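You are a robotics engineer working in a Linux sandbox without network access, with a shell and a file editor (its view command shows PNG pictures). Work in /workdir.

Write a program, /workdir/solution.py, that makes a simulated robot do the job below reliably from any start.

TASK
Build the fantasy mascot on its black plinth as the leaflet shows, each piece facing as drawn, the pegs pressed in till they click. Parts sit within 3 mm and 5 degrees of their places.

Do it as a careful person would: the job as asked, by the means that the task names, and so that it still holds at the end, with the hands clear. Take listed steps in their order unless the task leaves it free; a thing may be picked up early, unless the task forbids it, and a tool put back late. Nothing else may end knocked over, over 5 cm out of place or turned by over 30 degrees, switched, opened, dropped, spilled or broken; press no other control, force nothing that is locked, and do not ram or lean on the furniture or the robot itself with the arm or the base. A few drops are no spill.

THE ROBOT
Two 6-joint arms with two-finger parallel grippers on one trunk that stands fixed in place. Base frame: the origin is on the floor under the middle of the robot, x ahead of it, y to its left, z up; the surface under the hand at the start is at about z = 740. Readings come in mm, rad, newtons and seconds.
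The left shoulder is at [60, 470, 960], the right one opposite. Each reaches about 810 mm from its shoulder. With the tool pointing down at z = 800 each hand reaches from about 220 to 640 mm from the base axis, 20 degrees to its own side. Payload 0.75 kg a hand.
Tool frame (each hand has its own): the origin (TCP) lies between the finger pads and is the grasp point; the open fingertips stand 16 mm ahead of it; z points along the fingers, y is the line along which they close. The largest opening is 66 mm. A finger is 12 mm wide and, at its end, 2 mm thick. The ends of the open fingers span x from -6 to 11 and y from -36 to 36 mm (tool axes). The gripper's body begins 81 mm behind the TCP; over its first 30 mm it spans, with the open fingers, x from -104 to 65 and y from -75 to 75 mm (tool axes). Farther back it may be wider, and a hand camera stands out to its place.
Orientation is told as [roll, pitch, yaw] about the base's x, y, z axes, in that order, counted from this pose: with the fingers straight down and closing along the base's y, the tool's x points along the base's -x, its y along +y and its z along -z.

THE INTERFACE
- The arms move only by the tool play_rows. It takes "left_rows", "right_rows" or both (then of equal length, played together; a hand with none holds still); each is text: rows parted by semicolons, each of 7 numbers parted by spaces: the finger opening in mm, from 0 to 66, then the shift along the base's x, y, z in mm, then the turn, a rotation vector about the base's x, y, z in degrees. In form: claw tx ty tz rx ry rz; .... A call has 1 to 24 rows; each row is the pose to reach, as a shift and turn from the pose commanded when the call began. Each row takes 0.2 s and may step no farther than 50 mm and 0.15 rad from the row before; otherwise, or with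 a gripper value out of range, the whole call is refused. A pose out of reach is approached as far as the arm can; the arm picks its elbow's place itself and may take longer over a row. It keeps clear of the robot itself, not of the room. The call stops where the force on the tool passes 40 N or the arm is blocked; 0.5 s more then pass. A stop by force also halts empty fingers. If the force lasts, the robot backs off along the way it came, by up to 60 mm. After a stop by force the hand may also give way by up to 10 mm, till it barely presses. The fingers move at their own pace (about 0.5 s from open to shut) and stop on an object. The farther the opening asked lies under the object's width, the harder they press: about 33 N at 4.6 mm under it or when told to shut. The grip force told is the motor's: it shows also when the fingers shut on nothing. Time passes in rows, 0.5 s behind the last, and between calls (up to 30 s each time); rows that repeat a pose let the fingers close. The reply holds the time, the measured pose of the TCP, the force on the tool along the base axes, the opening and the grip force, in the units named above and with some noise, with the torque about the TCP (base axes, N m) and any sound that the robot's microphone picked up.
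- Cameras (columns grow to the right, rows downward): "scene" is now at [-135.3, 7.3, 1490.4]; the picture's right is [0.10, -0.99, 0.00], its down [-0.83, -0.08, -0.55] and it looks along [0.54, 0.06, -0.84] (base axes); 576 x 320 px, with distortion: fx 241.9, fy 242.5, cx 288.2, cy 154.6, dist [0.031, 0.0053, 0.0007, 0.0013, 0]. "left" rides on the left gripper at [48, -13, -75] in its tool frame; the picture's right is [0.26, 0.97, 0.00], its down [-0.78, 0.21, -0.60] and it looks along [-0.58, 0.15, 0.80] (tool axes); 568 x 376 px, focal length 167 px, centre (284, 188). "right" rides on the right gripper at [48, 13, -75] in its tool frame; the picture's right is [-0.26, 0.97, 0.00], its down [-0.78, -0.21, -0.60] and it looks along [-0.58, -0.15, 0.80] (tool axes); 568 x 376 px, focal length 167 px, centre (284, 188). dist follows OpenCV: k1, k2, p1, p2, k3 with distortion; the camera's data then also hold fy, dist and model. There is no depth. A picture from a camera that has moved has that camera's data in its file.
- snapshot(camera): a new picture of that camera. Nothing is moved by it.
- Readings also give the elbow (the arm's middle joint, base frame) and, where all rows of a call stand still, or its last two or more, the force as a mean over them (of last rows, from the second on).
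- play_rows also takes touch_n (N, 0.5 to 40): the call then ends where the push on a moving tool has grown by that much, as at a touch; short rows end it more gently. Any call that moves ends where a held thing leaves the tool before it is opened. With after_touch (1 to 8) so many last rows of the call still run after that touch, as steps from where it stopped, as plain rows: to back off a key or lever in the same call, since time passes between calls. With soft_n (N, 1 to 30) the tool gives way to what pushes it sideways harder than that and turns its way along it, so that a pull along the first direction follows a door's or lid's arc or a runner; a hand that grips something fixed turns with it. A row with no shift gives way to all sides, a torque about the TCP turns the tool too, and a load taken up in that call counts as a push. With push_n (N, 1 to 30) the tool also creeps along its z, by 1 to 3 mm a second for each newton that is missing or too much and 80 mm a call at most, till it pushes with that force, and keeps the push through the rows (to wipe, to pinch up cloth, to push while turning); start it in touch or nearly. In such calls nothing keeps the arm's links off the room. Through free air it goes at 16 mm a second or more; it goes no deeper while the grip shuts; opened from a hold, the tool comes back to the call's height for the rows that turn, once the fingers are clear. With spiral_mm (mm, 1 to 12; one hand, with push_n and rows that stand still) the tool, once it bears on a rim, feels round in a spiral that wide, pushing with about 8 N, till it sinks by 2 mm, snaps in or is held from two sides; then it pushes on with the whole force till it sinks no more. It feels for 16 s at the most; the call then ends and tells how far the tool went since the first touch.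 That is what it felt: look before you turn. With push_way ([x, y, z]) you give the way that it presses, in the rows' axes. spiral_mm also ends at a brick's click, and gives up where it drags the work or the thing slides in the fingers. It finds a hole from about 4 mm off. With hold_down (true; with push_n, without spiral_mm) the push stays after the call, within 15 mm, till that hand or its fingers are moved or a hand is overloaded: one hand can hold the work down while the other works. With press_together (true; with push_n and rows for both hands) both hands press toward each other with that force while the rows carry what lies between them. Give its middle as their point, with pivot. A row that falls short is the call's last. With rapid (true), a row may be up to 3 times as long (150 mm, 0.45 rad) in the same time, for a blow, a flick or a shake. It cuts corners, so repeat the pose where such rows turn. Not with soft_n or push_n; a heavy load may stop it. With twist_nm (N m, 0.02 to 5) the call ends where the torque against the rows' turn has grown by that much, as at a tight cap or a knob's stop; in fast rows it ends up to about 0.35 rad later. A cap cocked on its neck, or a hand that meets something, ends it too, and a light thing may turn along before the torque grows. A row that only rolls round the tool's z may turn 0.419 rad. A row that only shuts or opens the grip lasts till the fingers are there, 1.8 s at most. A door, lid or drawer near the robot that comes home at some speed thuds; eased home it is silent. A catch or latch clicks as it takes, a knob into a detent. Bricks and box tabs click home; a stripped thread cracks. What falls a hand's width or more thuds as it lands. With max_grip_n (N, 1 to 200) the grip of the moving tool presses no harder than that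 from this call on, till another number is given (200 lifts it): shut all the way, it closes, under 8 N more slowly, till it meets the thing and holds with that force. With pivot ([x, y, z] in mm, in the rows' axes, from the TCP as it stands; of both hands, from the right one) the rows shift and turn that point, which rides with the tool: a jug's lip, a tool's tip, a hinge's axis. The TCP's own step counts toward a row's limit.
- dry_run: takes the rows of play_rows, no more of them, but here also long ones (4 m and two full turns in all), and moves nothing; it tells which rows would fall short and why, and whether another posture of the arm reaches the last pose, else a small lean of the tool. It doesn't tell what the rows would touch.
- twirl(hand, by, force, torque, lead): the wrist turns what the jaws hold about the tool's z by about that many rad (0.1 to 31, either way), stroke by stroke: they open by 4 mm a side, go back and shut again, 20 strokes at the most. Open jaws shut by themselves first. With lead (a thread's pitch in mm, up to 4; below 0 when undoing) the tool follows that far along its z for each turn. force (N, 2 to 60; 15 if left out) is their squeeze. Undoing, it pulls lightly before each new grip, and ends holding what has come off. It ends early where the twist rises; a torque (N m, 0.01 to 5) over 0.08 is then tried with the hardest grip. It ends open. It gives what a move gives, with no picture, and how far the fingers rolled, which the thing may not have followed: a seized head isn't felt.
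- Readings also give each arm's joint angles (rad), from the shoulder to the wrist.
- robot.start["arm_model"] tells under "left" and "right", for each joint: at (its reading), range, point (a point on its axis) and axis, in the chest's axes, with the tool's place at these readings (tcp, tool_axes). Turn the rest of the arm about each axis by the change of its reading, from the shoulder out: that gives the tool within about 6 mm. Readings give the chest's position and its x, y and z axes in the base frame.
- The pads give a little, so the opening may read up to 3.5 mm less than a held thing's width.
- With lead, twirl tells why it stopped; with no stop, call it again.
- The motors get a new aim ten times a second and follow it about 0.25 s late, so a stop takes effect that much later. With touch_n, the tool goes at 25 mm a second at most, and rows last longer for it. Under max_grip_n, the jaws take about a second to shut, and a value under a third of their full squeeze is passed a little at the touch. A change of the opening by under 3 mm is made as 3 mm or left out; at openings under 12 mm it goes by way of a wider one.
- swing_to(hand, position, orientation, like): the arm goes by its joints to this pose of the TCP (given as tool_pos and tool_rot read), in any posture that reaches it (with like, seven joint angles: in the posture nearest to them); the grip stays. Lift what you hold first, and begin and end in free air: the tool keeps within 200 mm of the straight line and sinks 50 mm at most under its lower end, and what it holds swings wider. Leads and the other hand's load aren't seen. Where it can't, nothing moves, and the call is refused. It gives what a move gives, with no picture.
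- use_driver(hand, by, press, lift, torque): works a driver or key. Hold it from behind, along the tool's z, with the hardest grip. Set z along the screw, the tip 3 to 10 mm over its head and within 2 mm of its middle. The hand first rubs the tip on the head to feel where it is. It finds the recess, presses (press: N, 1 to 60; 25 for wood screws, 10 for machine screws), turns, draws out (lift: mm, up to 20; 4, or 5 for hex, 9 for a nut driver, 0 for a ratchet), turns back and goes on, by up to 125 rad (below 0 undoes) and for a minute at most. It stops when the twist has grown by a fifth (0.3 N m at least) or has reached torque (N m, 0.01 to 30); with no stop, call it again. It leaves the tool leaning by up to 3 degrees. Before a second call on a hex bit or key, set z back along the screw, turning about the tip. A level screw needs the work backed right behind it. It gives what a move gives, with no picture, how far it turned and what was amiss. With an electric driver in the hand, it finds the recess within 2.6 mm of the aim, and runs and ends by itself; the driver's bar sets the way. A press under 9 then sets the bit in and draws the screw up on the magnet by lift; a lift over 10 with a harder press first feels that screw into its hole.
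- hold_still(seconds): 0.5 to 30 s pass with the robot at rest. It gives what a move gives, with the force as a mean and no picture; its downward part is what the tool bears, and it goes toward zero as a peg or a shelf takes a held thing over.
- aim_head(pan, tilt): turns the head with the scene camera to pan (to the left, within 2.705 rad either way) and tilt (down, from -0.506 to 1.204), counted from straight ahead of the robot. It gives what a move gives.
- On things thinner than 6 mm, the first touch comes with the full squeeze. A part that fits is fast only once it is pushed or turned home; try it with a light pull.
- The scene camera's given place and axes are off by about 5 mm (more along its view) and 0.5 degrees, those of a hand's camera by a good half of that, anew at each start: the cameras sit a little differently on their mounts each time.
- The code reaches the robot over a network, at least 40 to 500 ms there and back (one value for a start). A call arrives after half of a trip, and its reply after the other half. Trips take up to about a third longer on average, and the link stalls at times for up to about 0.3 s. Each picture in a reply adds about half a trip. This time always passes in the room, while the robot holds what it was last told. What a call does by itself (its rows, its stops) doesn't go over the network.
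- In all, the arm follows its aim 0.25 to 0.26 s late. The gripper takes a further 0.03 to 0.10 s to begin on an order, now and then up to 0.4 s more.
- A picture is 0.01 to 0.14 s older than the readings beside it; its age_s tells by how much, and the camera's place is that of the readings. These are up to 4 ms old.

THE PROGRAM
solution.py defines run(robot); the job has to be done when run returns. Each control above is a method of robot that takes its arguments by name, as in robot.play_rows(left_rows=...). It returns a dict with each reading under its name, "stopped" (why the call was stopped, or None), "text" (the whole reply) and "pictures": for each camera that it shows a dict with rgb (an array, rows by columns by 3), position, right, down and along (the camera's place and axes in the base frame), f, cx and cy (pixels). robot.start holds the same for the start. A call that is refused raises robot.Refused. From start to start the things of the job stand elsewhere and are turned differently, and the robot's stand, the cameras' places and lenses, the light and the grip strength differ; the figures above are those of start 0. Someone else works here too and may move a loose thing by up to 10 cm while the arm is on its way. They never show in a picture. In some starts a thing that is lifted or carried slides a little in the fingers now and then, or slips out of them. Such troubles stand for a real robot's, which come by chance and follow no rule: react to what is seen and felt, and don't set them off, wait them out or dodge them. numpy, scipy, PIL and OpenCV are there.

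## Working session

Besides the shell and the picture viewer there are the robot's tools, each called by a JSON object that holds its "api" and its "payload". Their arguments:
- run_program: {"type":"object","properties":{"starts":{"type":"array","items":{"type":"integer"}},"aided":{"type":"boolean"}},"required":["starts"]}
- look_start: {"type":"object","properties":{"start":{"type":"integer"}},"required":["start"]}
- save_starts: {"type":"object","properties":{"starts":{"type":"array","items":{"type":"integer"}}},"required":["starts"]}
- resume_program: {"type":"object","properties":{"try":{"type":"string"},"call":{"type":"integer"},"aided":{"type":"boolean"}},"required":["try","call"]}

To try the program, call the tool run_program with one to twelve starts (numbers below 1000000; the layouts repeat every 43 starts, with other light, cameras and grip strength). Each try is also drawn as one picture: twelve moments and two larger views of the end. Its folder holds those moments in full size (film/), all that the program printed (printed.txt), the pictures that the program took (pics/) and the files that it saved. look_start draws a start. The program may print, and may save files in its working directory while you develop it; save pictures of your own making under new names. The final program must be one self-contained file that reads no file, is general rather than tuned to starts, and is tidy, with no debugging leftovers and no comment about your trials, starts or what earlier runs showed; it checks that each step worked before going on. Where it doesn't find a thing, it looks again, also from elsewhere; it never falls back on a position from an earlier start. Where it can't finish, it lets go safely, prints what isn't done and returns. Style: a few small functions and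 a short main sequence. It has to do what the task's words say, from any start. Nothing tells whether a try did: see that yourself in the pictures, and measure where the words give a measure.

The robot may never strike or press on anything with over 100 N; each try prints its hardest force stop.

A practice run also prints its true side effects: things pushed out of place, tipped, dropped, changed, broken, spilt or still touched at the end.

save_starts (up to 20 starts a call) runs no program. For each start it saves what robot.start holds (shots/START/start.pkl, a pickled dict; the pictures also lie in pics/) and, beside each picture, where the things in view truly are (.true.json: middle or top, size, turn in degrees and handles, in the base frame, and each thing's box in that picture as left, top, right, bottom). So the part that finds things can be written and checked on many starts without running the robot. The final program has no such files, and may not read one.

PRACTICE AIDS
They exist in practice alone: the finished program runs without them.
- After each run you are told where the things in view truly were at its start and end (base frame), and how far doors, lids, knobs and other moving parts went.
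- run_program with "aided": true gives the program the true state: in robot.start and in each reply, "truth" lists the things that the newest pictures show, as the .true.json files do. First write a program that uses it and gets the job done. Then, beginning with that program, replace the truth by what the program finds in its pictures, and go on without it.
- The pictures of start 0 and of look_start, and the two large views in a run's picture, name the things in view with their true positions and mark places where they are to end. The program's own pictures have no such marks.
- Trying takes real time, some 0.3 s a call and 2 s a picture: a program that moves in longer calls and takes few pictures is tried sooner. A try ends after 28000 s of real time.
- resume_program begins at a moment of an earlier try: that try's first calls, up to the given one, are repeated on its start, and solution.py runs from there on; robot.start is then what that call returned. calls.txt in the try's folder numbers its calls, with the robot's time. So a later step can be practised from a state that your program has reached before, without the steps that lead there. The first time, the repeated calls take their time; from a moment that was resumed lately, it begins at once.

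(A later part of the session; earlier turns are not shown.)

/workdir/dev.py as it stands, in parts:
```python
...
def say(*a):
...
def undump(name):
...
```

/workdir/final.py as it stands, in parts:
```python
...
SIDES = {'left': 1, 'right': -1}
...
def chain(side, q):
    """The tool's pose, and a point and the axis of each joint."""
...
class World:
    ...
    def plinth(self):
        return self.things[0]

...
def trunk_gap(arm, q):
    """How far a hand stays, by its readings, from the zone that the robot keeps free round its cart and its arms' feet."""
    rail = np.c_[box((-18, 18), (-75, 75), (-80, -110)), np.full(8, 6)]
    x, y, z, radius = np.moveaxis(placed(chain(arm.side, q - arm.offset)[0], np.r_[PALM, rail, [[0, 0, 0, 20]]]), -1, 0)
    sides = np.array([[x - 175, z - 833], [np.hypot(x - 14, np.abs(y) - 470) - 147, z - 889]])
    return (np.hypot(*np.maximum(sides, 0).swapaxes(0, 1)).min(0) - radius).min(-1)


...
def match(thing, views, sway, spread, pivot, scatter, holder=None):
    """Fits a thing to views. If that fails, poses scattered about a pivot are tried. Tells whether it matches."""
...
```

```bash
cd /workdir && for s in 326 335 339 341 342 346; do echo "== $s $(grep SEAT runs/054_start$s/say.txt | grep -c 'clicks 1 True') $(grep -o 'RSS.*' runs/054_start$s/say.txt | tail -1)"; cat runs/054_start$s/printed.txt | tail -3 | cut -c1-300; ./lg 054_start$s 0 9999 "TROUBLE|CUT|GAVE|ASTRAY" 12 150; done
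```

```text
== 326 19 RSS ['781932', '501768']
[414 137] CUT ['stopped in row 1 (right hand): the held thing left the tool; the commanded pose is now the measured one']
[417 137] TROUBLE 227 the front leg has slid to the end of the fingers ['clear_site', 'rake', 'bring', 'hand_over', 'fit_load', 'check_hold']
[1341 388] TROUBLE 649 the fingers missed the hind leg ['fill', 'place', 'fetch', 'pick', 'take_hold']
[1596 423] TROUBLE 774 the spine is not where it was ['fill', 'place', 'fetch', 'pick', 'come_to_loose']
[1664 434] TROUBLE 802 the spine sticks in the rack ['fill', 'place', 'fetch', 'pick', 'draw_out']
[1698 446] TROUBLE 812 the spine is not where it was ['fill', 'place', 'fetch', 'pick', 'come_to_loose']
[1800 461] TROUBLE 863 no grasp can seat the spine ['fill', 'place', 'bring']
[1867 465] TROUBLE 898 no grasp can seat the spine ['fill', 'place', 'bring']
[1998 487] TROUBLE 960 the spine is not where it was ['fill', 'place', 'fetch', 'pick', 'come_to_loose']
[2034 500] TROUBLE 970 the spine is not where it was ['fill', 'place', 'fetch', 'pick', 'come_to_loose']
[2138 514] TROUBLE 1022 no grasp can seat the spine ['fill', 'place', 'bring']
[2219 523] TROUBLE 1061 a pose is out of reach ['fill', 'place', 'insert', 'lower_in', 'line_up', 'steer', 'glide', 'straight']
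== 335 19 RSS ['496368', '406524']
[719 103] CUT ['stopped in row 3 (right hand): the held thing left the tool; the commanded pose is now the measured one']
[1404 169] TROUBLE 846 the fingers missed the flame ['fill', 'place', 'fetch', 'pick', 'take_hold']
[1738 216] TROUBLE 1022 there is no free way ['fill', 'place', 'fetch', 'pick', 'come_to_loose', 'come_to', 'travel', 'free_way']
[1864 237] TROUBLE 1076 the right horn is not where it was ['fill', 'press_again', 'press_anew', 'sight_seated']
== 339 4 RSS ['524404', '469624']
the body could not be fitted
[640 164] CUT ['stopped in row 14 (left hand): the held thing left the tool; the commanded pose is now the measured one']
[642 164] TROUBLE 375 the hind leg slipped out of the fingers ['fill', 'place', 'bring', 'hand_over', 'travel', 'follow']
[783 176] CUT ["stopped in row 20 (right hand): the arm was blocked (arm near the robot's body); the commanded pose is now the measured one"]
[788 176] CUT ["right hand out of reach, approached as far as the arm can: row 5 (row 5: the arm would meet the robot's body; short by 13.0 mm and 0.0
[790 176] TROUBLE 466 the arm was stopped ['fill', 'place', 'fetch', 'pick', 'come_to_loose', 'come_to', 'travel', 'follow']
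[812 179] CUT ["right hand out of reach, approached as far as the arm can: row 17 (row 17: the arm would meet the robot's body; short by 14.0 mm and 0
[817 179] CUT ["right hand out of reach, approached as far as the arm can: row 5 (row 5: the arm would meet the robot's body; short by 8.0 mm and 0.01
[819 179] TROUBLE 482 the arm was stopped ['fill', 'place', 'fetch', 'pick', 'come_to_loose', 'come_to', 'travel', 'follow']
[842 182] CUT ["right hand out of reach, approached as far as the arm can: row 19 (row 19: the arm would meet the robot's body; short by 35.0 mm and 0
[848 182] CUT ["right hand out of reach, approached as far as the arm can: row 7 (row 7: the arm would meet the robot's body; short by 11.0 mm and 0.0
[850 182] TROUBLE 498 the arm was stopped ['fill', 'place', 'fetch', 'pick', 'come_to_loose', 'come_to', 'travel', 'follow']
[872 184] CUT ["right hand out of reach, approached as far as the arm can: row 17 (row 17: the arm would meet the robot's body; short by 12.0 mm and 0
== 341 19 RSS ['528004', '496524']
[689 190] TROUBLE 389 the fingers missed the hind leg ['fill', 'place', 'fetch', 'pick', 'take_hold']
[973 240] TROUBLE 538 the hind leg did not find its hole ['fill', 'place', 'insert']
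[1425 313] CUT ["left hand out of reach, approached as far as the arm can: row 20 (row 20: the arm would meet the robot's body; short by 3.0 mm and 0.
[1543 319] TROUBLE 846 the spine sticks in the rack ['fill', 'place', 'fetch', 'pick', 'draw_out']
[1674 336] TROUBLE 914 the fingers missed the tail ['fill', 'place', 'fetch', 'pick', 'take_hold']
[1708 342] TROUBLE 931 the fingers missed the tail ['fill', 'place', 'fetch', 'pick', 'take_hold']
== 342 19 RSS ['598864', '435528']
[651 201] TROUBLE 337 the front leg or its seat is not to be seen ['fill', 'place', 'insert']
[711 220] TROUBLE 356 the front leg or its seat is not to be seen ['fill', 'place', 'insert']
[768 238] TROUBLE 375 the front leg or its seat is not to be seen ['fill', 'place', 'insert']
[1282 307] TROUBLE 674 the spine is not where it was ['fill', 'place', 'fetch', 'pick', 'come_to_loose']
[1464 340] TROUBLE 772 the spine is not where it was ['fill', 'place', 'fetch', 'pick', 'come_to_loose']
[1585 366] TROUBLE 821 the spine is not where it was ['fill', 'place', 'fetch', 'pick', 'come_to_loose']
[1982 422] CUT ['stopped in row 5 (left hand): the held thing left the tool; the commanded pose is now the measured one']
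[1984 422] TROUBLE 1013 the tail slipped out of the fingers ['fill', 'place', 'fetch', 'pick', 'glide', 'follow']
[2012 426] TROUBLE 1029 the tail is not where it was ['fill', 'place', 'fetch', 'pick', 'come_to_loose']
[2382 484] CUT ['stopped in row 4 (left hand): the force on the tool passed its limit at 41 N (the readings are from after the stop); the commanded po
[2383 484] TROUBLE 1218 the arm was stopped ['fill', 'place', 'fetch', 'pick', 'take_hold', 'steer', 'glide', 'follow']
[3124 627] TROUBLE 1605 the right wing did not find its hole ['fill', 'place', 'insert']
== 346 19 RSS ['641200', '531232']
[480 185] CUT ['stopped in row 6 (right hand): the held thing left the tool; the commanded pose is now the measured one']
[482 185] TROUBLE 214 the hind leg slipped out of the fingers ['fill', 'place', 'bring', 'hand_over', 'travel', 'follow']
[1062 287] CUT ['stopped in row 9 (right hand): the held thing left the tool; the commanded pose is now the measured one']
[1064 287] TROUBLE 475 the spine slipped out of the fingers ['fill', 'place', 'insert', 'travel', 'follow']
[2189 471] TROUBLE 1014 the fingers missed the left horn ['fill', 'place', 'fetch', 'pick', 'take_hold']
[2251 511] TROUBLE 1030 the left ear is not where it was ['fill', 'place', 'fetch', 'set_aside', 'pick', 'come_to_loose']
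[2330 554] TROUBLE 1056 the fingers missed the left ear ['fill', 'place', 'fetch', 'set_aside', 'pick', 'take_hold']
[2395 598] TROUBLE 1075 the fingers missed the left ear ['fill', 'place', 'fetch', 'set_aside', 'pick', 'take_hold']
[2660 842] TROUBLE 1146 no hand can get at the left horn ['fill', 'place', 'fetch']
```

View /workdir/runs/054_start339/film.png

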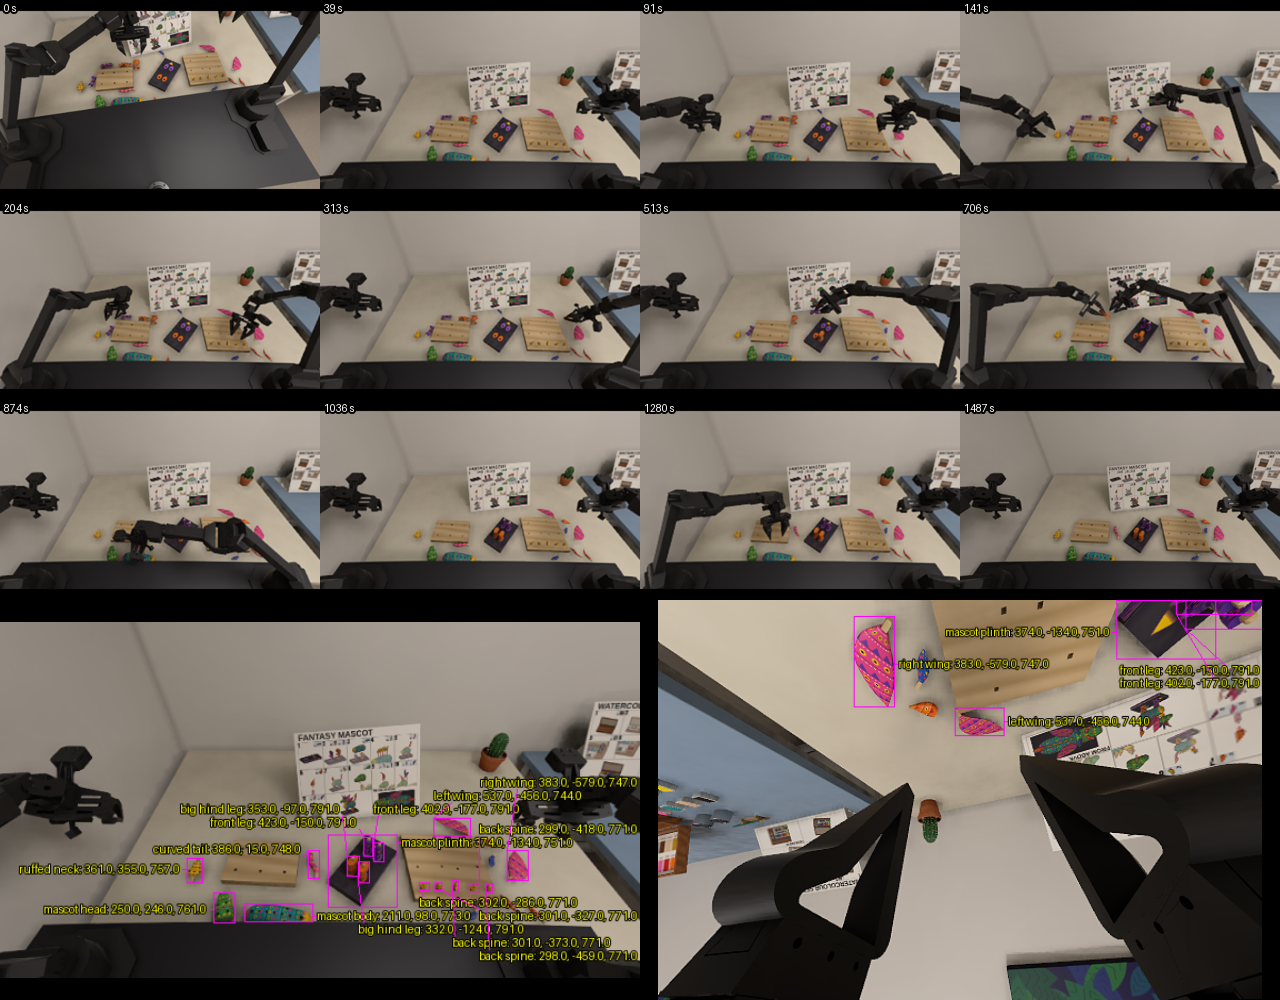

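```bash
cd /workdir && ./lg 054_start339 740 1500 "PLAN|CUT|BURDEN|TROUBLE|SITE" 60 260 | cut -c1-250 | awk 'NR<=14 || /PLAN|BURDEN/' | head -44; ./lg 054_start339 0 740 "SITE|BURDEN" 10 200; sed -n 1,112p src/k_move.py
```

```text
[771 176] PLAN body (0.5, 0, 86.8) right 0 burden 1.7 cost 5.1 at [-1. 0. 0.] z [0.05 -0. -1. ] y [-0. 1. -0.] w 58 p 58 wedge -0.09 body [203.4 99.9 771.3] yaw 83 tilt 0 low 737.6
[783 176] CUT ["stopped in row 20 (right hand): the arm was blocked (arm near the robot's body); the commanded pose is now the measured one"]
[788 176] CUT ["right hand out of reach, approached as far as the arm can: row 5 (row 5: the arm would meet the robot's body; short by 13.0 mm and 0.052 rad)"]
[790 176] TROUBLE 466 the arm was stopped ['fill', 'place', 'fetch', 'pick', 'come_to_loose', 'come_to', 'travel', 'follow']
[803 179] PLAN body (0.5, 0, 86.8) right 0 burden 3.1 cost 7.4 at [-12. -0. 2.] z [0.04 -0. -1. ] y [-0. 1. -0.] w 58 p 58 wedge -0.07 body [203.9 100.1 771.6] yaw 83 tilt 0 low 737.7
[812 179] CUT ["right hand out of reach, approached as far as the arm can: row 17 (row 17: the arm would meet the robot's body; short by 14.0 mm and 0.017 rad)"]
[817 179] CUT ["right hand out of reach, approached as far as the arm can: row 5 (row 5: the arm would meet the robot's body; short by 8.0 mm and 0.017 rad)"]
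[819 179] TROUBLE 482 the arm was stopped ['fill', 'place', 'fetch', 'pick', 'come_to_loose', 'come_to', 'travel', 'follow']
[832 182] BURDEN 7.872785446992962 inf body [203.9 99.9 771.3] yaw 83 tilt 0 low 737.3 None
[832 182] PLAN body (0.5, 0, 86.8) right 0 burden 7.9 cost 9.5 at [8. -0. -3.] z [0.03 -0. -1. ] y [-0. 1. -0.] w 57 p 58 wedge -0.11 body [203.9 99.9 771.3] yaw 83 tilt 0 low 737.3
[842 182] CUT ["right hand out of reach, approached as far as the arm can: row 19 (row 19: the arm would meet the robot's body; short by 35.0 mm and 0.052 rad)"]
[848 182] CUT ["right hand out of reach, approached as far as the arm can: row 7 (row 7: the arm would meet the robot's body; short by 11.0 mm and 0.017 rad)"]
[850 182] TROUBLE 498 the arm was stopped ['fill', 'place', 'fetch', 'pick', 'come_to_loose', 'come_to', 'travel', 'follow']
[863 184] BURDEN 7.0755560480783535 inf body [203.9 100.4 771.3] yaw 83 tilt 0 low 737.5 None
[863 184] PLAN body (0.5, 0, 86.8) right 0 burden 7.1 cost 10.8 at [-12. -0. 2.] z [0.04 -0. -1. ] y [-0. 1. -0.] w 58 p 58 wedge -0.07 body [203.9 100.4 771.3] yaw 83 tilt 0 low 737.5
[891 189] BURDEN 11.873905705685347 9.768211661355938 body [203.9 99.9 771.5] yaw 83 tilt 0 low 737.7 ('set_aside', 'left', 'body')
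[891 189] PLAN body (0.5, 0, 86.8) right 0 burden 11.9 cost 12.8 at [8. -0. -3.] z [0.03 -0. -1. ] y [-0. 1. -0.] w 57 p 58 wedge -0.11 body [203.9 99.9 771.5] yaw 83 tilt 0 low 737.7
[923 192] BURDEN 11.640173857047499 9.768543477392829 body [203.9 99.9 771.5] yaw 83 tilt 0 low 737.6 ('set_aside', 'left', 'body')
[923 192] PLAN body (0.5, 0, 86.8) right 0 burden 11.6 cost 13.0 at [27. -0. 3.] z [0.19 -0. -0.98] y [-0. 1. -0.] w 58 p 58 wedge -0.07 body [203.9 99.9 771.5] yaw 83 tilt 0 low 737.6
[953 195] BURDEN 12.786407705204006 9.767384194098405 body [204. 100.3 771.5] yaw 83 tilt 0 low 737.7 ('set_aside', 'left', 'body')
[953 195] PLAN body (0.5, 0, 86.8) left 1 burden 12.8 cost 13.5 at [-21. 0. -1.] z [0.08 -0. -1. ] y [-0. -1. 0.] w 58 p 58 wedge -0.10 body [204. 100.3 771.5] yaw 83 tilt 0 low 737.7
[977 198] BURDEN 15.052998934834632 9.76983263952 body [203.8 99.9 771.5] yaw 83 tilt 0 low 737.6 ('set_aside', 'left', 'body')
[1003 250] BURDEN 15.057537537515952 6.435161425849039 body [203.9 99.9 771.8] yaw 83 tilt 1 low 737.9 ('set_aside', 'right', 'tail')
[1060 254] PLAN body (0.5, 0, 86.8) right 0 burden 1.1 cost 14.7 at [-12. -0. 2.] z [0.04 -0. -1. ] y [-0. 1. -0.] w 58 p 58 wedge -0.07 body [203.9 99.9 771.8] yaw 83 tilt 1 low 737.9
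[1085 257] PLAN body (0.5, 0, 86.8) right 0 burden 3.5 cost 16.4 at [-2. -0. 3.] z [0.05 -0. -1. ] y [-0. 1. -0.] w 58 p 58 wedge -0.07 body [203.9 100.1 771.5] yaw 83 tilt 0 low 737.7
[1117 260] PLAN body (0.5, 0, 86.8) left 1 burden 5.0 cost 17.0 at [-31. -0. -5.] z [0.07 -0. -1. ] y [-0. -1. 0.] w 57 p 58 wedge -0.11 body [203.8 100.1 771.5] yaw 83 tilt 0 low 737.6
[1142 263] BURDEN 8.397295119408522 inf body [203.7 100.1 771.4] yaw 83 tilt 0 low 737.5 None
[1142 263] PLAN body (0.5, 0, 86.8) right 0 burden 8.4 cost 17.4 at [27. -0. 1.] z [0.19 -0. -0.98] y [-0. 1. -0.] w 58 p 58 wedge -0.10 body [203.7 100.1 771.4] yaw 83 tilt 0 low 737.5
[1174 266] BURDEN 8.785511127259888 inf body [204. 100. 771.2] yaw 83 tilt 0 low 737.5 None
[1174 266] PLAN body (0.5, 0, 86.8) left 1 burden 8.8 cost 18.9 at [-22. 0. 2.] z [0.08 -0. -1. ] y [-0. -1. 0.] w 58 p 58 wedge -0.07 body [204. 100. 771.2] yaw 83 tilt 0 low 737.5
[262 92] SITE hind leg [476.2 100.6 749.7] yaw -21 tilt 89 low 739.7 7.24645030939263 10.304680728673212 ('push', 'left', 'hind leg')
[262 96] SITE flame [207.1 -44. 749.4] yaw 60 tilt 94 low 742.0 8.164463897474025 5.735929713616458 ('set_aside', 'right', 'flame')
[318 100] SITE left ear [538.6 -139.8 748.6] yaw 21 tilt 102 low 742.4 30.0 6.199832327039422 ('set_aside', 'right', 'left ear')
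[358 128] SITE right ear [234.2 -398.4 746.9] yaw 122 tilt 102 low 740.8 7.957196421559755 11.082119599044036 ('set_aside', 'right', 'spine')
# ---------------------------------------------------------------- keeping clear


def placed(T, balls):
    """Balls (x, y, z, radius) carried by poses."""
    centres = apply(T, balls[..., :3])
    return np.concatenate([centres, np.broadcast_to(balls[..., 3:], centres.shape[:-1] + (1,))], -1)


def padded_hand(opening):
    """The hand's balls with a margin that grows away from the fingertips."""
    balls = hand_balls(opening)
    balls[..., 3] += .035 * np.clip(10 - balls[..., 2], 0, 130)
    return balls


def forearm_balls(side, q):
    points = chain(side, q)[1]
    share = np.linspace(.15, 1, 6)[:, None]
    centres = points[..., 3:4, :] * (1 - share) + points[..., 2:3, :] * share
    return np.concatenate([centres, np.full_like(centres[..., :1], 38)], -1)


def trunk_gap(arm, q):
    """How far a hand stays, by its readings, from the zone that the robot keeps free round its cart and its arms' feet."""
    rail = np.c_[box((-18, 18), (-75, 75), (-80, -110)), np.full(8, 6)]
    x, y, z, radius = np.moveaxis(placed(chain(arm.side, q - arm.offset)[0], np.r_[PALM, rail, [[0, 0, 0, 20]]]), -1, 0)
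    sides = np.array([[x - 175, z - 833], [np.hypot(x - 14, np.abs(y) - 470) - 147, z - 889]])
    return (np.hypot(*np.maximum(sides, 0).swapaxes(0, 1)).min(0) - radius).min(-1)


@lru_cache
def piece_balls(kind):
    points = cloud(kind, 3.)[0]
    points = points[np.unique(np.floor(points / (12 if kind == 'body' else 6)), axis=0, return_index=True)[1]]
    return np.c_[points, np.ones(len(points))]


def ball_skins(balls):
    skins = []
    for *centre, radius in balls:
        k = np.arange(int(min(8 + 4 * radius, 120))) + .5
        z = 1 - 2 * k / len(k)
        skins.append(centre + radius * np.c_[np.sqrt(1 - z * z) * np.cos(2.4 * k), np.sqrt(1 - z * z) * np.sin(2.4 * k), z])
    return np.vstack(skins)


class Obstacles:
    """The room as it is now, less some things, with some arms in it and with things that are yet to come."""

    def __init__(self, world, without=(), arms=(), coming=()):
        points = [thing.points() for thing in [*world.things[1:], *coming] if thing not in without]
        for arm in arms:
            points += [ball_skins(np.r_[placed(arm.tool, hand_balls(arm.claw if arm.load is None else arm.opening)),
                                        forearm_balls(arm.side, arm.q)])]
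        self.tree = cKDTree(np.vstack(points + [world.clutter, np.zeros(3)]), balanced_tree=False)
        self.solids = world.blocks() + [planes_of(leaflet_corners(world.leaflet))]
        self.walls = np.maximum(np.abs(world.extent[:, 1]) + 135, 605)

    def gaps(self, balls, limit, table=TABLE):
        """The least clearance of each set of balls, counted up to a limit."""
        centres, radii = np.nan_to_num(balls[..., :3]), balls[..., 3]
        gaps = np.min([centres[..., 2] - table, centres[..., 1] + self.walls[0], self.walls[1] - centres[..., 1]], 0)
        for planes in self.solids:
            gaps = np.minimum(gaps, beyond(planes, centres))
        for chosen in (radii < 6, (radii >= 6) & (radii < 20), radii >= 20):
            if chosen.any():
                near = self.tree.query(centres[chosen], distance_upper_bound=radii[chosen].max() + limit)[0]
                gaps[chosen] = np.minimum(gaps[chosen], near)
        return np.minimum((gaps - radii).min(-1), limit)

    def room(self, arm, q, limit=25):
        """The clearance of an arm and its load at joint angles."""
        T = arm.pose_at(q)
        balls = padded_hand(arm.claw) if arm.load is None else np.r_[
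            padded_hand(arm.opening), placed(arm.grip, piece_balls(arm.load.kind))]
        gaps = self.gaps(np.concatenate([placed(T, balls), forearm_balls(arm.side, q)], -2), limit)
        trunk = trunk_gap(arm, q)
        return np.min([gaps, 4 * trunk, trunk + 2], 0)


def effort(q, other):
    """About how many rows a move between joint angles takes."""
    return norm((q - other) * [11, 11, 9, 5, 5, 5])


def peril(places):
    """The drawback of carrying a piece high up or near the table's edges."""
    x, y, z = np.moveaxis(places, -1, 0)
    return np.maximum(z - TABLE - 60, 0) / 100 + (np.maximum(370 - x, 0) / 60) ** 2 + (np.maximum(np.abs(y) - 450, 0) / 60) ** 2


def subdivided(ways):
    steps = np.linspace(ways[:, :-1], ways[:, 1:], 4, endpoint=False, axis=2)
    return np.concatenate([steps.reshape(len(ways), -1, ways.shape[-1]), ways[:, -1:]], 1)


def carrying(arm, ways):
    """The ways and their likes on which the load goes in straight lines, the safest for the load first."""
    ways, count = subdivided(ways), len(ways)
    lifts = RANDOM.uniform(0, 1, (count, 1, 1)) * RANDOM.uniform([-50, -50, 0], [70, 50, 160], (count, 4, 3))
    tips = subdivided(arm.pose_at(ways[0, [0, 0, -1, -1]])[:, :3, 3] + lifts * np.c_[[0, 1, 1, 0]])
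    bent = ways.copy()
    for _ in range(8):
        bent[:, 1:-1, :3] = arm.joints_for(pose(arm.pose_at(bent)[..., :3, :3], tips))[:, 1:-1, :3]
    ways = np.r_[ways, bent[(slack(bent[:, 1:-1]) > -.03).all(1)]]
    costs = effort(ways[:, 1:], ways[:, :-1]) * (1 + 2 * peril(arm.pose_at((ways[:, 1:] + ways[:, :-1]) / 2)[..., :3, 3]))
    return ways[costs.sum(1).argsort()]


def route(obstacles, arm, goal):
    """A free way in joint space: straight, over the top, or by a random detour. None if there is none."""
```

```bash
cd /workdir && grep -n "def note_move" -A6 dev.py | cut -c1-220; cat src/f_arm.py | sed -n 1,80p; cat src/e_kin.py; grep -l "robot's body" runs/0[3-5]*/say.txt | tr '\n' ' '
```

```text
13:def note_move(arm,way,still): MOVES.append((arm.name,np.array(way),arm.aim,arm.q,arm.offset,arm.trim,still,arm.load and arm.load.kind,CLOCK[0]))
14-_snapshot=snapshot
15-def snapshot(world,name):
16-    v=_snapshot(world,name);v.call=CLOCK[1];VIEWS.append(v);del VIEWS[:-40];return v
17-class Spy:
18-    def __init__(s,r): s.r=r;s.start=r.start;s.Refused=r.Refused
19-    def __getattr__(s,n):
# ---------------------------------------------------------------- moving the arms


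class Trouble(Exception):
    """A step did not work out."""


class Stopped(Trouble):
    """A move was cut short."""


class Arm:
    """One arm. Readings and aims are the motors' angles; q, tool and camera are the calibrated ones."""

    def __init__(self, world, name):
        self.world, self.name, self.side = world, name, SIDES[name]
        (self.offset, self.mount, self.trim), self.base = np.zeros((3, 6)), pose()
        self.claw, self.other, self.astray = 66., None, True
        self.load, self.grip, self.grasp = None, None, None
        self.note(world.robot.start)
        self.aim = self.reading

    def note(self, reply):
        self.reading = np.delete(reply[self.name + '_joint angles'], 2)
        self.opening, self.force = reply[self.name + '_opening'], np.array(reply[self.name + '_ft_force'])
        R = Rotation.from_euler('xyz', reply[self.name + '_tool_rot']).as_matrix() @ DOWN
        self.note_pose(pose(R, reply[self.name + '_tool_pos']))

    def note_pose(self, T):
        """Takes the joint angles from the tool's pose, which is read more finely."""
        finer = joints_for(self.side, T)
        if np.abs(finer - self.reading).max() < .1:
            self.reading = finer
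        if self.load:
            self.load.T = self.tool @ self.grip

    @property
    def q(self):
        return self.reading + self.offset

    @property
    def tool(self):
        return self.pose_at(self.q)

    @property
    def lens(self):
        return lens(self.side) @ step_pose(self.mount)

    def pose_at(self, q):
        return self.base @ chain(self.side, q)[0]

    def joints_for(self, T):
        return joints_for(self.side, inv(self.base) @ T)

    def rows(self, aims):
        here, poses = chain(self.side, self.aim)[0], chain(self.side, aims)[0]
        turns = np.degrees(turn_of(poses[:, :3, :3] @ here[:3, :3].T))
        rows = np.c_[np.full(len(aims), self.claw), poses[:, :3, 3] - here[:3, 3], turns]
        return ';'.join(' '.join('%.3f' % value for value in row) for row in rows)

    def resync(self):
        """Commands the pose that the arm is in, so that its aim is known again."""
        self.aim, self.astray = resting_aim(self, self.q), True
        T = chain(self.side, self.aim)[0]
        angles = Rotation.from_matrix(T[:3, :3] @ DOWN).as_euler('xyz')
        with suppress(Trouble):
            reply = self.world.call('swing_to', hand=self.name, position=T[:3, 3].tolist(),
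                                    orientation=angles.tolist(), like=np.insert(self.aim, 2, 0).tolist())
            self.astray = bool(cut_short(reply))


def row_steps(side, way, pace=1.):
    """Aims along a way in joint space, one for each row."""
    fine = np.vstack([np.linspace(a, b, 40, endpoint=False) for a, b in zip(way, way[1:])] + [way[-1]])
    T = chain(side, fine)[0]
    cost = np.max([norm(np.diff(T[:, :3, 3], axis=0)) / 45, np.abs(np.diff(fine, axis=0)).max(1) / .3,
                   norm(turn_of(T[1:, :3, :3] @ np.swapaxes(T[:-1, :3, :3], 1, 2))) / .135], 0)
    cost = np.r_[0, np.cumsum(cost / pace + 1e-9)]
    marks = np.linspace(0, cost[-1], int(cost[-1]) + 2)[1:]
    return np.stack([np.interp(marks, cost, column) for column in fine.T], 1)
# ---------------------------------------------------------------- the arms' kinematics

SIDES = {'left': 1, 'right': -1}
UPPER, FOREARM, HAND = np.array([59.55, 0, 300]), 300., 199.7
LOWEST = np.array([-2.9, -1.6, .42, -2.85, .28, -2.9])
HIGHEST = np.array([2.9, 1.18, 2.75, 2.85, 1.95, 2.9])


def spin(axis, angle):
    angle = np.asarray(angle, float)
    i, j = (axis + 1) % 3, (axis + 2) % 3
    R = np.zeros(angle.shape + (3, 3))
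    R[..., axis, axis] = 1
    R[..., i, i] = R[..., j, j] = np.cos(angle)
    R[..., j, i], R[..., i, j] = np.sin(angle), -np.sin(angle)
    return R


def chain(side, q):
    """The tool's pose, and a point and the axis of each joint."""
    q = np.moveaxis(q, -1, 0)
    waist = spin(2, -side * q[0])
    upper = waist @ spin(1, q[1])
    fore = upper @ spin(1, q[2])
    rolled = fore @ spin(2, -side * q[3])
    R = rolled @ spin(1, q[4]) @ spin(2, -side * q[5])
    shoulder = np.broadcast_to([60., 470. * side, 960.], R.shape[:-1])
    elbow = shoulder + upper @ UPPER
    wrist = elbow + FOREARM * fore[..., 2]
    axes = -side * waist[..., 2], waist[..., 1], waist[..., 1], -side * fore[..., 2], rolled[..., 1], -side * R[..., 2]
    return pose(R, wrist + HAND * R[..., 2]), np.stack([shoulder, shoulder, elbow] + [wrist] * 3, -2), np.stack(axes, -2)


def jacobian(side, q, point):
    """Shift of a point that rides with the tool, and the tool's turn, for each joint."""
    _, points, axes = chain(side, q)
    return np.vstack([np.cross(axes, point - points).T, axes.T])


def joints_for(side, T):
    """Joint angles for tool poses, elbow up and wrist bent forward; NaN where out of reach."""
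    x, y, z = np.moveaxis(T[..., :3, 3] - HAND * T[..., :3, 2] - [60, 470 * side, 960], -1, 0)
    upper, kink = norm(UPPER), np.arctan2(UPPER[0], UPPER[2])
    cosine = (x * x + y * y + z * z - upper ** 2 - FOREARM ** 2) / (2 * upper * FOREARM)
    bend = np.arccos(np.where(np.abs(cosine) < 1, cosine, np.nan))
    waist = np.arctan2(y, x)
    lean = np.arctan2(np.hypot(x, y), z) - np.arctan2(FOREARM * np.sin(bend), upper + FOREARM * np.cos(bend)) - kink
    M = np.swapaxes(spin(2, waist) @ spin(1, lean + bend + kink), -1, -2) @ T[..., :3, :3]
    return np.stack([-side * waist, lean, bend + kink, -side * np.arctan2(M[..., 1, 2], M[..., 0, 2]),
                     np.arccos(np.clip(M[..., 2, 2], -1, 1)), -side * np.arctan2(M[..., 2, 1], -M[..., 2, 0])], -1)


def slack(q):
    """How far joint angles lie inside their working range."""
    return np.nan_to_num(np.minimum(q - LOWEST, HIGHEST - q).min(-1), nan=-1)


def lens(side):
    """A hand camera's pose in the tool's frame."""
    return pose(spin(2, -side * .259) @ spin(1, -.640) @ spin(2, np.pi / 2), [48.5, -13 * side, -74.7])
runs/033_start19/say.txt runs/035_start19/say.txt runs/036_start19/say.txt runs/039_start32/say.txt runs/043_start48/say.txt runs/048_start46/say.txt runs/049_start180/say.txt runs/049_start211/say.txt runs/054_start339/say.txt runs/054_start341/say.txt 
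```

```bash
cd /workdir && cat > tk.py <<'EOF'
exec(open('dev.py').read().split("if __name__")[0])
import re
np.set_printoptions(precision=2,suppress=True,linewidth=200)
w,M,V=undump('runs/054_start339/state.pkl')
print('base',[(a.name,a.base[:3,3],a.offset) for a in w.arms], w.plinth.T[:3,3])
ts=[float(re.match(r'\[(\d+)',l).group(1)) for l in open('runs/054_start339/say.txt') if ' CUT ' in l and "robot's body" in l]
seen=0
for name,way,aim,q,off,trim,still,load,t in M:
    if any(abs(t-x)<1.5 for x in ts) and seen<40:
        seen+=1
        side=SIDES[name];arm=[a for a in w.arms if a.name==name][0]
        def d(q):
            T,P,_=chain(side,q-off);return 'tcp %s z %s x %s wrist %s elbow %s gap %.0f'%(T[:3,3].round(),T[:3,2],T[:3,0],P[3].round(),P[2].round(),trunk_gap(arm,q))
        print(int(t),name,'goal',d(way[-1]));print('        at ',d(q))
EOF
python3 tk.py | head -50; grep "CUT" runs/054_start339/say.txt | sed 's/.*CUT//' | grep -o "^ \[\"[a-z]*\|row [0-9]*:.*" | tr '\n' ' ' | sed "s/the arm would meet the robot's body;//g" | cut -c1-2500
```

```text
base [('left', array([ 2.95,  5.22, -2.35]), array([-0.  , -0.  ,  0.  ,  0.01,  0.03,  0.06])), ('right', array([-3.68, -1.99,  0.31]), array([-0.01, -0.01,  0.  ,  0.03,  0.03, -0.01]))] [ 367.26 -134.6   759.18]
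786 right goal tcp [237.  96. 874.] z [ 0.01  0.13 -0.99] x [-0.31 -0.94 -0.13] wrist [ 236.   69. 1071.] elbow [ 144. -214. 1105.] gap 54
        at  tcp [238.  95. 872.] z [ 0.01  0.13 -0.99] x [-0.31 -0.94 -0.13] wrist [ 236.   69. 1070.] elbow [ 144. -214. 1105.] gap 54
815 right goal tcp [274.  60. 860.] z [ 0.06  0.09 -0.99] x [-0.26 -0.96 -0.11] wrist [ 261.   41. 1058.] elbow [ 154. -231. 1126.] gap 82
        at  tcp [274.  61. 859.] z [ 0.06  0.1  -0.99] x [-0.26 -0.96 -0.11] wrist [ 262.   41. 1057.] elbow [ 155. -231. 1126.] gap 83
875 right goal tcp [273.  60. 860.] z [ 0.06  0.09 -0.99] x [-0.26 -0.96 -0.11] wrist [ 261.   42. 1058.] elbow [ 154. -230. 1125.] gap 82
        at  tcp [274.  60. 860.] z [ 0.06  0.09 -0.99] x [-0.26 -0.96 -0.11] wrist [ 261.   41. 1058.] elbow [ 154. -231. 1126.] gap 82
910 right goal tcp [209. 116. 813.] z [ 0.04  0.05 -1.  ] x [-0.13 -0.99 -0.05] wrist [ 201.  106. 1012.] elbow [ 130. -184. 1041.] gap 14
        at  tcp [219. 115. 827.] z [ 0.05  0.06 -1.  ] x [-0.14 -0.99 -0.07] wrist [ 210.  102. 1026.] elbow [ 134. -187. 1050.] gap 24
940 right goal tcp [210. 125. 819.] z [ 0.06  0.21 -0.98] x [-0.12 -0.97 -0.21] wrist [ 198.   84. 1014.] elbow [ 128. -199. 1085.] gap 15
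        at  tcp [218. 123. 834.] z [ 0.06  0.23 -0.97] x [-0.13 -0.96 -0.23] wrist [ 206.   78. 1028.] elbow [ 131. -205. 1094.] gap 23
985 left goal tcp [206.  84. 815.] z [ 0.01  0.02 -1.  ] x [0.19 0.98 0.02] wrist [ 203.   79. 1015.] elbow [ 123.  298. 1205.] gap 11
        at  tcp [209.  73. 852.] z [ 0.05 -0.06 -1.  ] x [ 0.19  0.98 -0.05] wrist [ 200.   85. 1051.] elbow [ 115.  318. 1220.] gap 19
986 left goal tcp [217.  78. 855.] z [ 0.02 -0.06 -1.  ] x [-0.06  1.   -0.06] wrist [ 213.   90. 1054.] elbow [ 120.  321. 1221.] gap 27
        at  tcp [218.  77. 856.] z [ 0.02 -0.06 -1.  ] x [-0.07  1.   -0.06] wrist [ 214.   90. 1055.] elbow [ 120.  321. 1221.] gap 28
1103 right goal tcp [208. 105. 819.] z [ 0.04  0.06 -1.  ] x [-0.13 -0.99 -0.07] wrist [ 199.   93. 1018.] elbow [ 128. -194. 1072.] gap 13
        at  tcp [217. 104. 835.] z [ 0.05  0.08 -0.99] x [-0.14 -0.99 -0.09] wrist [ 207.   87. 1034.] elbow [ 131. -199. 1083.] gap 22
1124 left goal tcp [202.  53. 813.] z [ 0.02  0.05 -1.  ] x [0.19 0.98 0.05] wrist [ 198.   44. 1013.] elbow [ 123.  276. 1188.] gap 7
        at  tcp [221.  69. 825.] z [-0.05  0.03 -1.  ] x [-0.36  0.93  0.05] wrist [ 230.   63. 1024.] elbow [ 135.  290. 1195.] gap 26
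1180 left goal tcp [203.  62. 820.] z [ 0.02  0.06 -1.  ] x [0.19 0.98 0.06] wrist [ 198.   51. 1019.] elbow [ 122.  282. 1193.] gap 8
        at  tcp [220.  75. 831.] z [-0.    0.08 -1.  ] x [-0.51  0.86  0.07] wrist [ 221.   59. 1030.] elbow [ 130.  291. 1198.] gap 25
1205 left goal tcp [206.  84. 815.] z [ 0.01  0.02 -1.  ] x [0.19 0.98 0.02] wrist [ 204.   80. 1015.] elbow [ 123.  298. 1205.] gap 11
        at  tcp [209.  74. 853.] z [ 0.05 -0.06 -1.  ] x [ 0.19  0.98 -0.05] wrist [ 200.   86. 1052.] elbow [ 115.  319. 1220.] gap 19
1207 left goal tcp [205.  75. 862.] z [ 0.08 -0.04 -1.  ] x [-0.07  1.   -0.05] wrist [ 189.   84. 1061.] elbow [ 109.  323. 1224.] gap 22
        at  tcp [207.  74. 863.] z [ 0.09 -0.05 -1.  ] x [-0.07  1.   -0.05] wrist [ 189.   83. 1062.] elbow [ 109.  323. 1224.] gap 24
1261 right goal tcp [209. 116. 813.] z [ 0.04  0.05 -1.  ] x [-0.13 -0.99 -0.05] wrist [ 201.  106. 1012.] elbow [ 130. -184. 1042.] gap 14
        at  tcp [210. 123. 846.] z [ 0.06  0.1  -0.99] x [-0.13 -0.99 -0.11] wrist [ 199.  103. 1044.] elbow [ 128. -189. 1059.] gap 18
1291 right goal tcp [205.  84. 818.] z [ 0.04  0.1  -0.99] x [-0.12 -0.99 -0.1 ] wrist [ 196.   64. 1016.] elbow [ 126. -212. 1110.] gap 10
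        at  tcp [218.  77. 832.] z [ 0.05  0.11 -0.99] x [-0.14 -0.98 -0.12] wrist [ 207.   55. 1030.] elbow [ 130. -220. 1122.] gap 23
1297 right goal tcp [205.  84. 818.] z [ 0.04  0.1  -0.99] x [-0.12 -0.99 -0.1 ] wrist [ 196.   64. 1016.] elbow [ 126. -212. 1110.] gap 10
        at  tcp [220.  76. 829.] z [ 0.05  0.11 -0.99] x [-0.15 -0.98 -0.11] wrist [ 209.   55. 1027.] elbow [ 131. -220. 1121.] gap 25
1319 left goal tcp [206.  84. 815.] z [ 0.02  0.02 -1.  ] x [0.19 0.98 0.03] wrist [ 203.   79. 1015.] elbow [ 123.  298. 1205.] gap 11
        at  tcp [210.  74. 852.] z [ 0.05 -0.06 -1.  ] x [ 0.19  0.98 -0.05] wrist [ 201.   85. 1052.] elbow [ 115.  319. 1220.] gap 20
1324 left goal tcp [206.  84. 815.] z [ 0.02  0.02 -1.  ] x [0.19 0.98 0.03] wrist [ 203.   79. 1015.] elbow [ 123.  298. 1205.] gap 11
        at  tcp [214.  80. 846.] z [ 0.02 -0.04 -1.  ] x [-0.    1.   -0.04] wrist [ 209.   88. 1045.] elbow [ 120.  317. 1218.] gap 21
1381 right goal tcp [210. 126. 817.] z [ 0.06  0.21 -0.98] x [-0.12 -0.97 -0.21] wrist [ 198.   84. 1012.] elbow [ 128. -198. 1083.] gap 15
        at  tcp [217. 124. 832.] z [ 0.06  0.22 -0.97] x [-0.13 -0.97 -0.23] wrist [ 205.   81. 1027.] elbow [ 130. -203. 1091.] gap 22
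1403 left goal tcp [206.  72. 858.] z [ 0.09 -0.01 -1.  ] x [-0.06  1.   -0.02] wrist [ 188.   75. 1057.] elbow [ 110.  315. 1219.] gap 20
        at  tcp [207.  71. 859.] z [ 0.09 -0.02 -1.  ] x [-0.05  1.   -0.02] wrist [ 189.   75. 1058.] elbow [ 110.  315. 1219.] gap 22
 ["stopped  ["right row 5:  short by 13.0 mm and 0.052 rad)"]  ["right row 17:  short by 14.0 mm and 0.017 rad)"]  ["right row 5:  short by 8.0 mm and 0.017 rad)"]  ["right row 19:  short by 35.0 mm and 0.052 rad)"]  ["right row 7:  short by 11.0 mm and 0.017 rad)"]  ["right row 17:  short by 12.0 mm and 0.017 rad)"]  ["right row 5:  short by 9.0 mm and 0.017 rad)"]  ["right row 19:  short by 34.0 mm and 0.052 rad)"]  ["right row 7:  short by 11.0 mm and 0.017 rad)"]  ["right row 19:  short by 31.0 mm and 0.052 rad)"]  ["right row 7:  short by 10.0 mm and 0.017 rad)"]  ["stopped  ["left row 9:  short by 2.0 mm and 0.07 rad)"]  ["left row 16:  short by 36.0 mm and 0.087 rad)"]  ["left row 3:  short by 4.0 mm and 0.017 rad)"]  ["stopped  ["right row 4:  short by 7.0 mm and 0.035 rad)"]  ["right row 19:  short by 31.0 mm and 0.052 rad)"]  ["right row 7:  short by 10.0 mm and 0.017 rad)"]  ["left row 13:  short by 9.0 mm and 0.175 rad)"]  ["left row 6:  short by 4.0 mm and 0.07 rad)"]  ["right row 19:  short by 30.0 mm and 0.052 rad)"]  ["right row 7:  short by 11.0 mm and 0.017 rad)"]  ["left row 10:  short by 3.0 mm and 0.105 rad)"]  ["left row 8:  short by 2.0 mm and 0.07 rad)"]  ["left row 14:  short by 36.0 mm and 0.087 rad)"]  ["left row 2:  short by 5.0 mm and 0.017 rad)"]  ["right row 19:  short by 38.0 mm and 0.052 rad)"]  ["right row 7:  short by 12.0 mm and 0.017 rad)"]  ["right row 17:  short by 17.0 mm and 0.035 rad)"]  ["right row 8:  short by 11.0 mm and 0.017 rad)"]  ["left row 19:  short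 by 37.0 mm and 0.087 rad)"]  ["left row 3:  short by 7.0 mm and 0.052 rad)"]  ["right row 19:  short by 32.0 mm and 0.052 rad)"]  ["right row 7:  short by 10.0 mm and 0.017 rad)"]  ["left row 12:  short by 37.0 mm and 0.087 rad)"]  ["left row 2:  short by 12.0 mm and 0.052 rad)"]  ["left row 9:  short by 12.0 mm and 0.175 rad)"]  ["left row 6:  short by 4.0 mm and 0.07 rad)"] 
```

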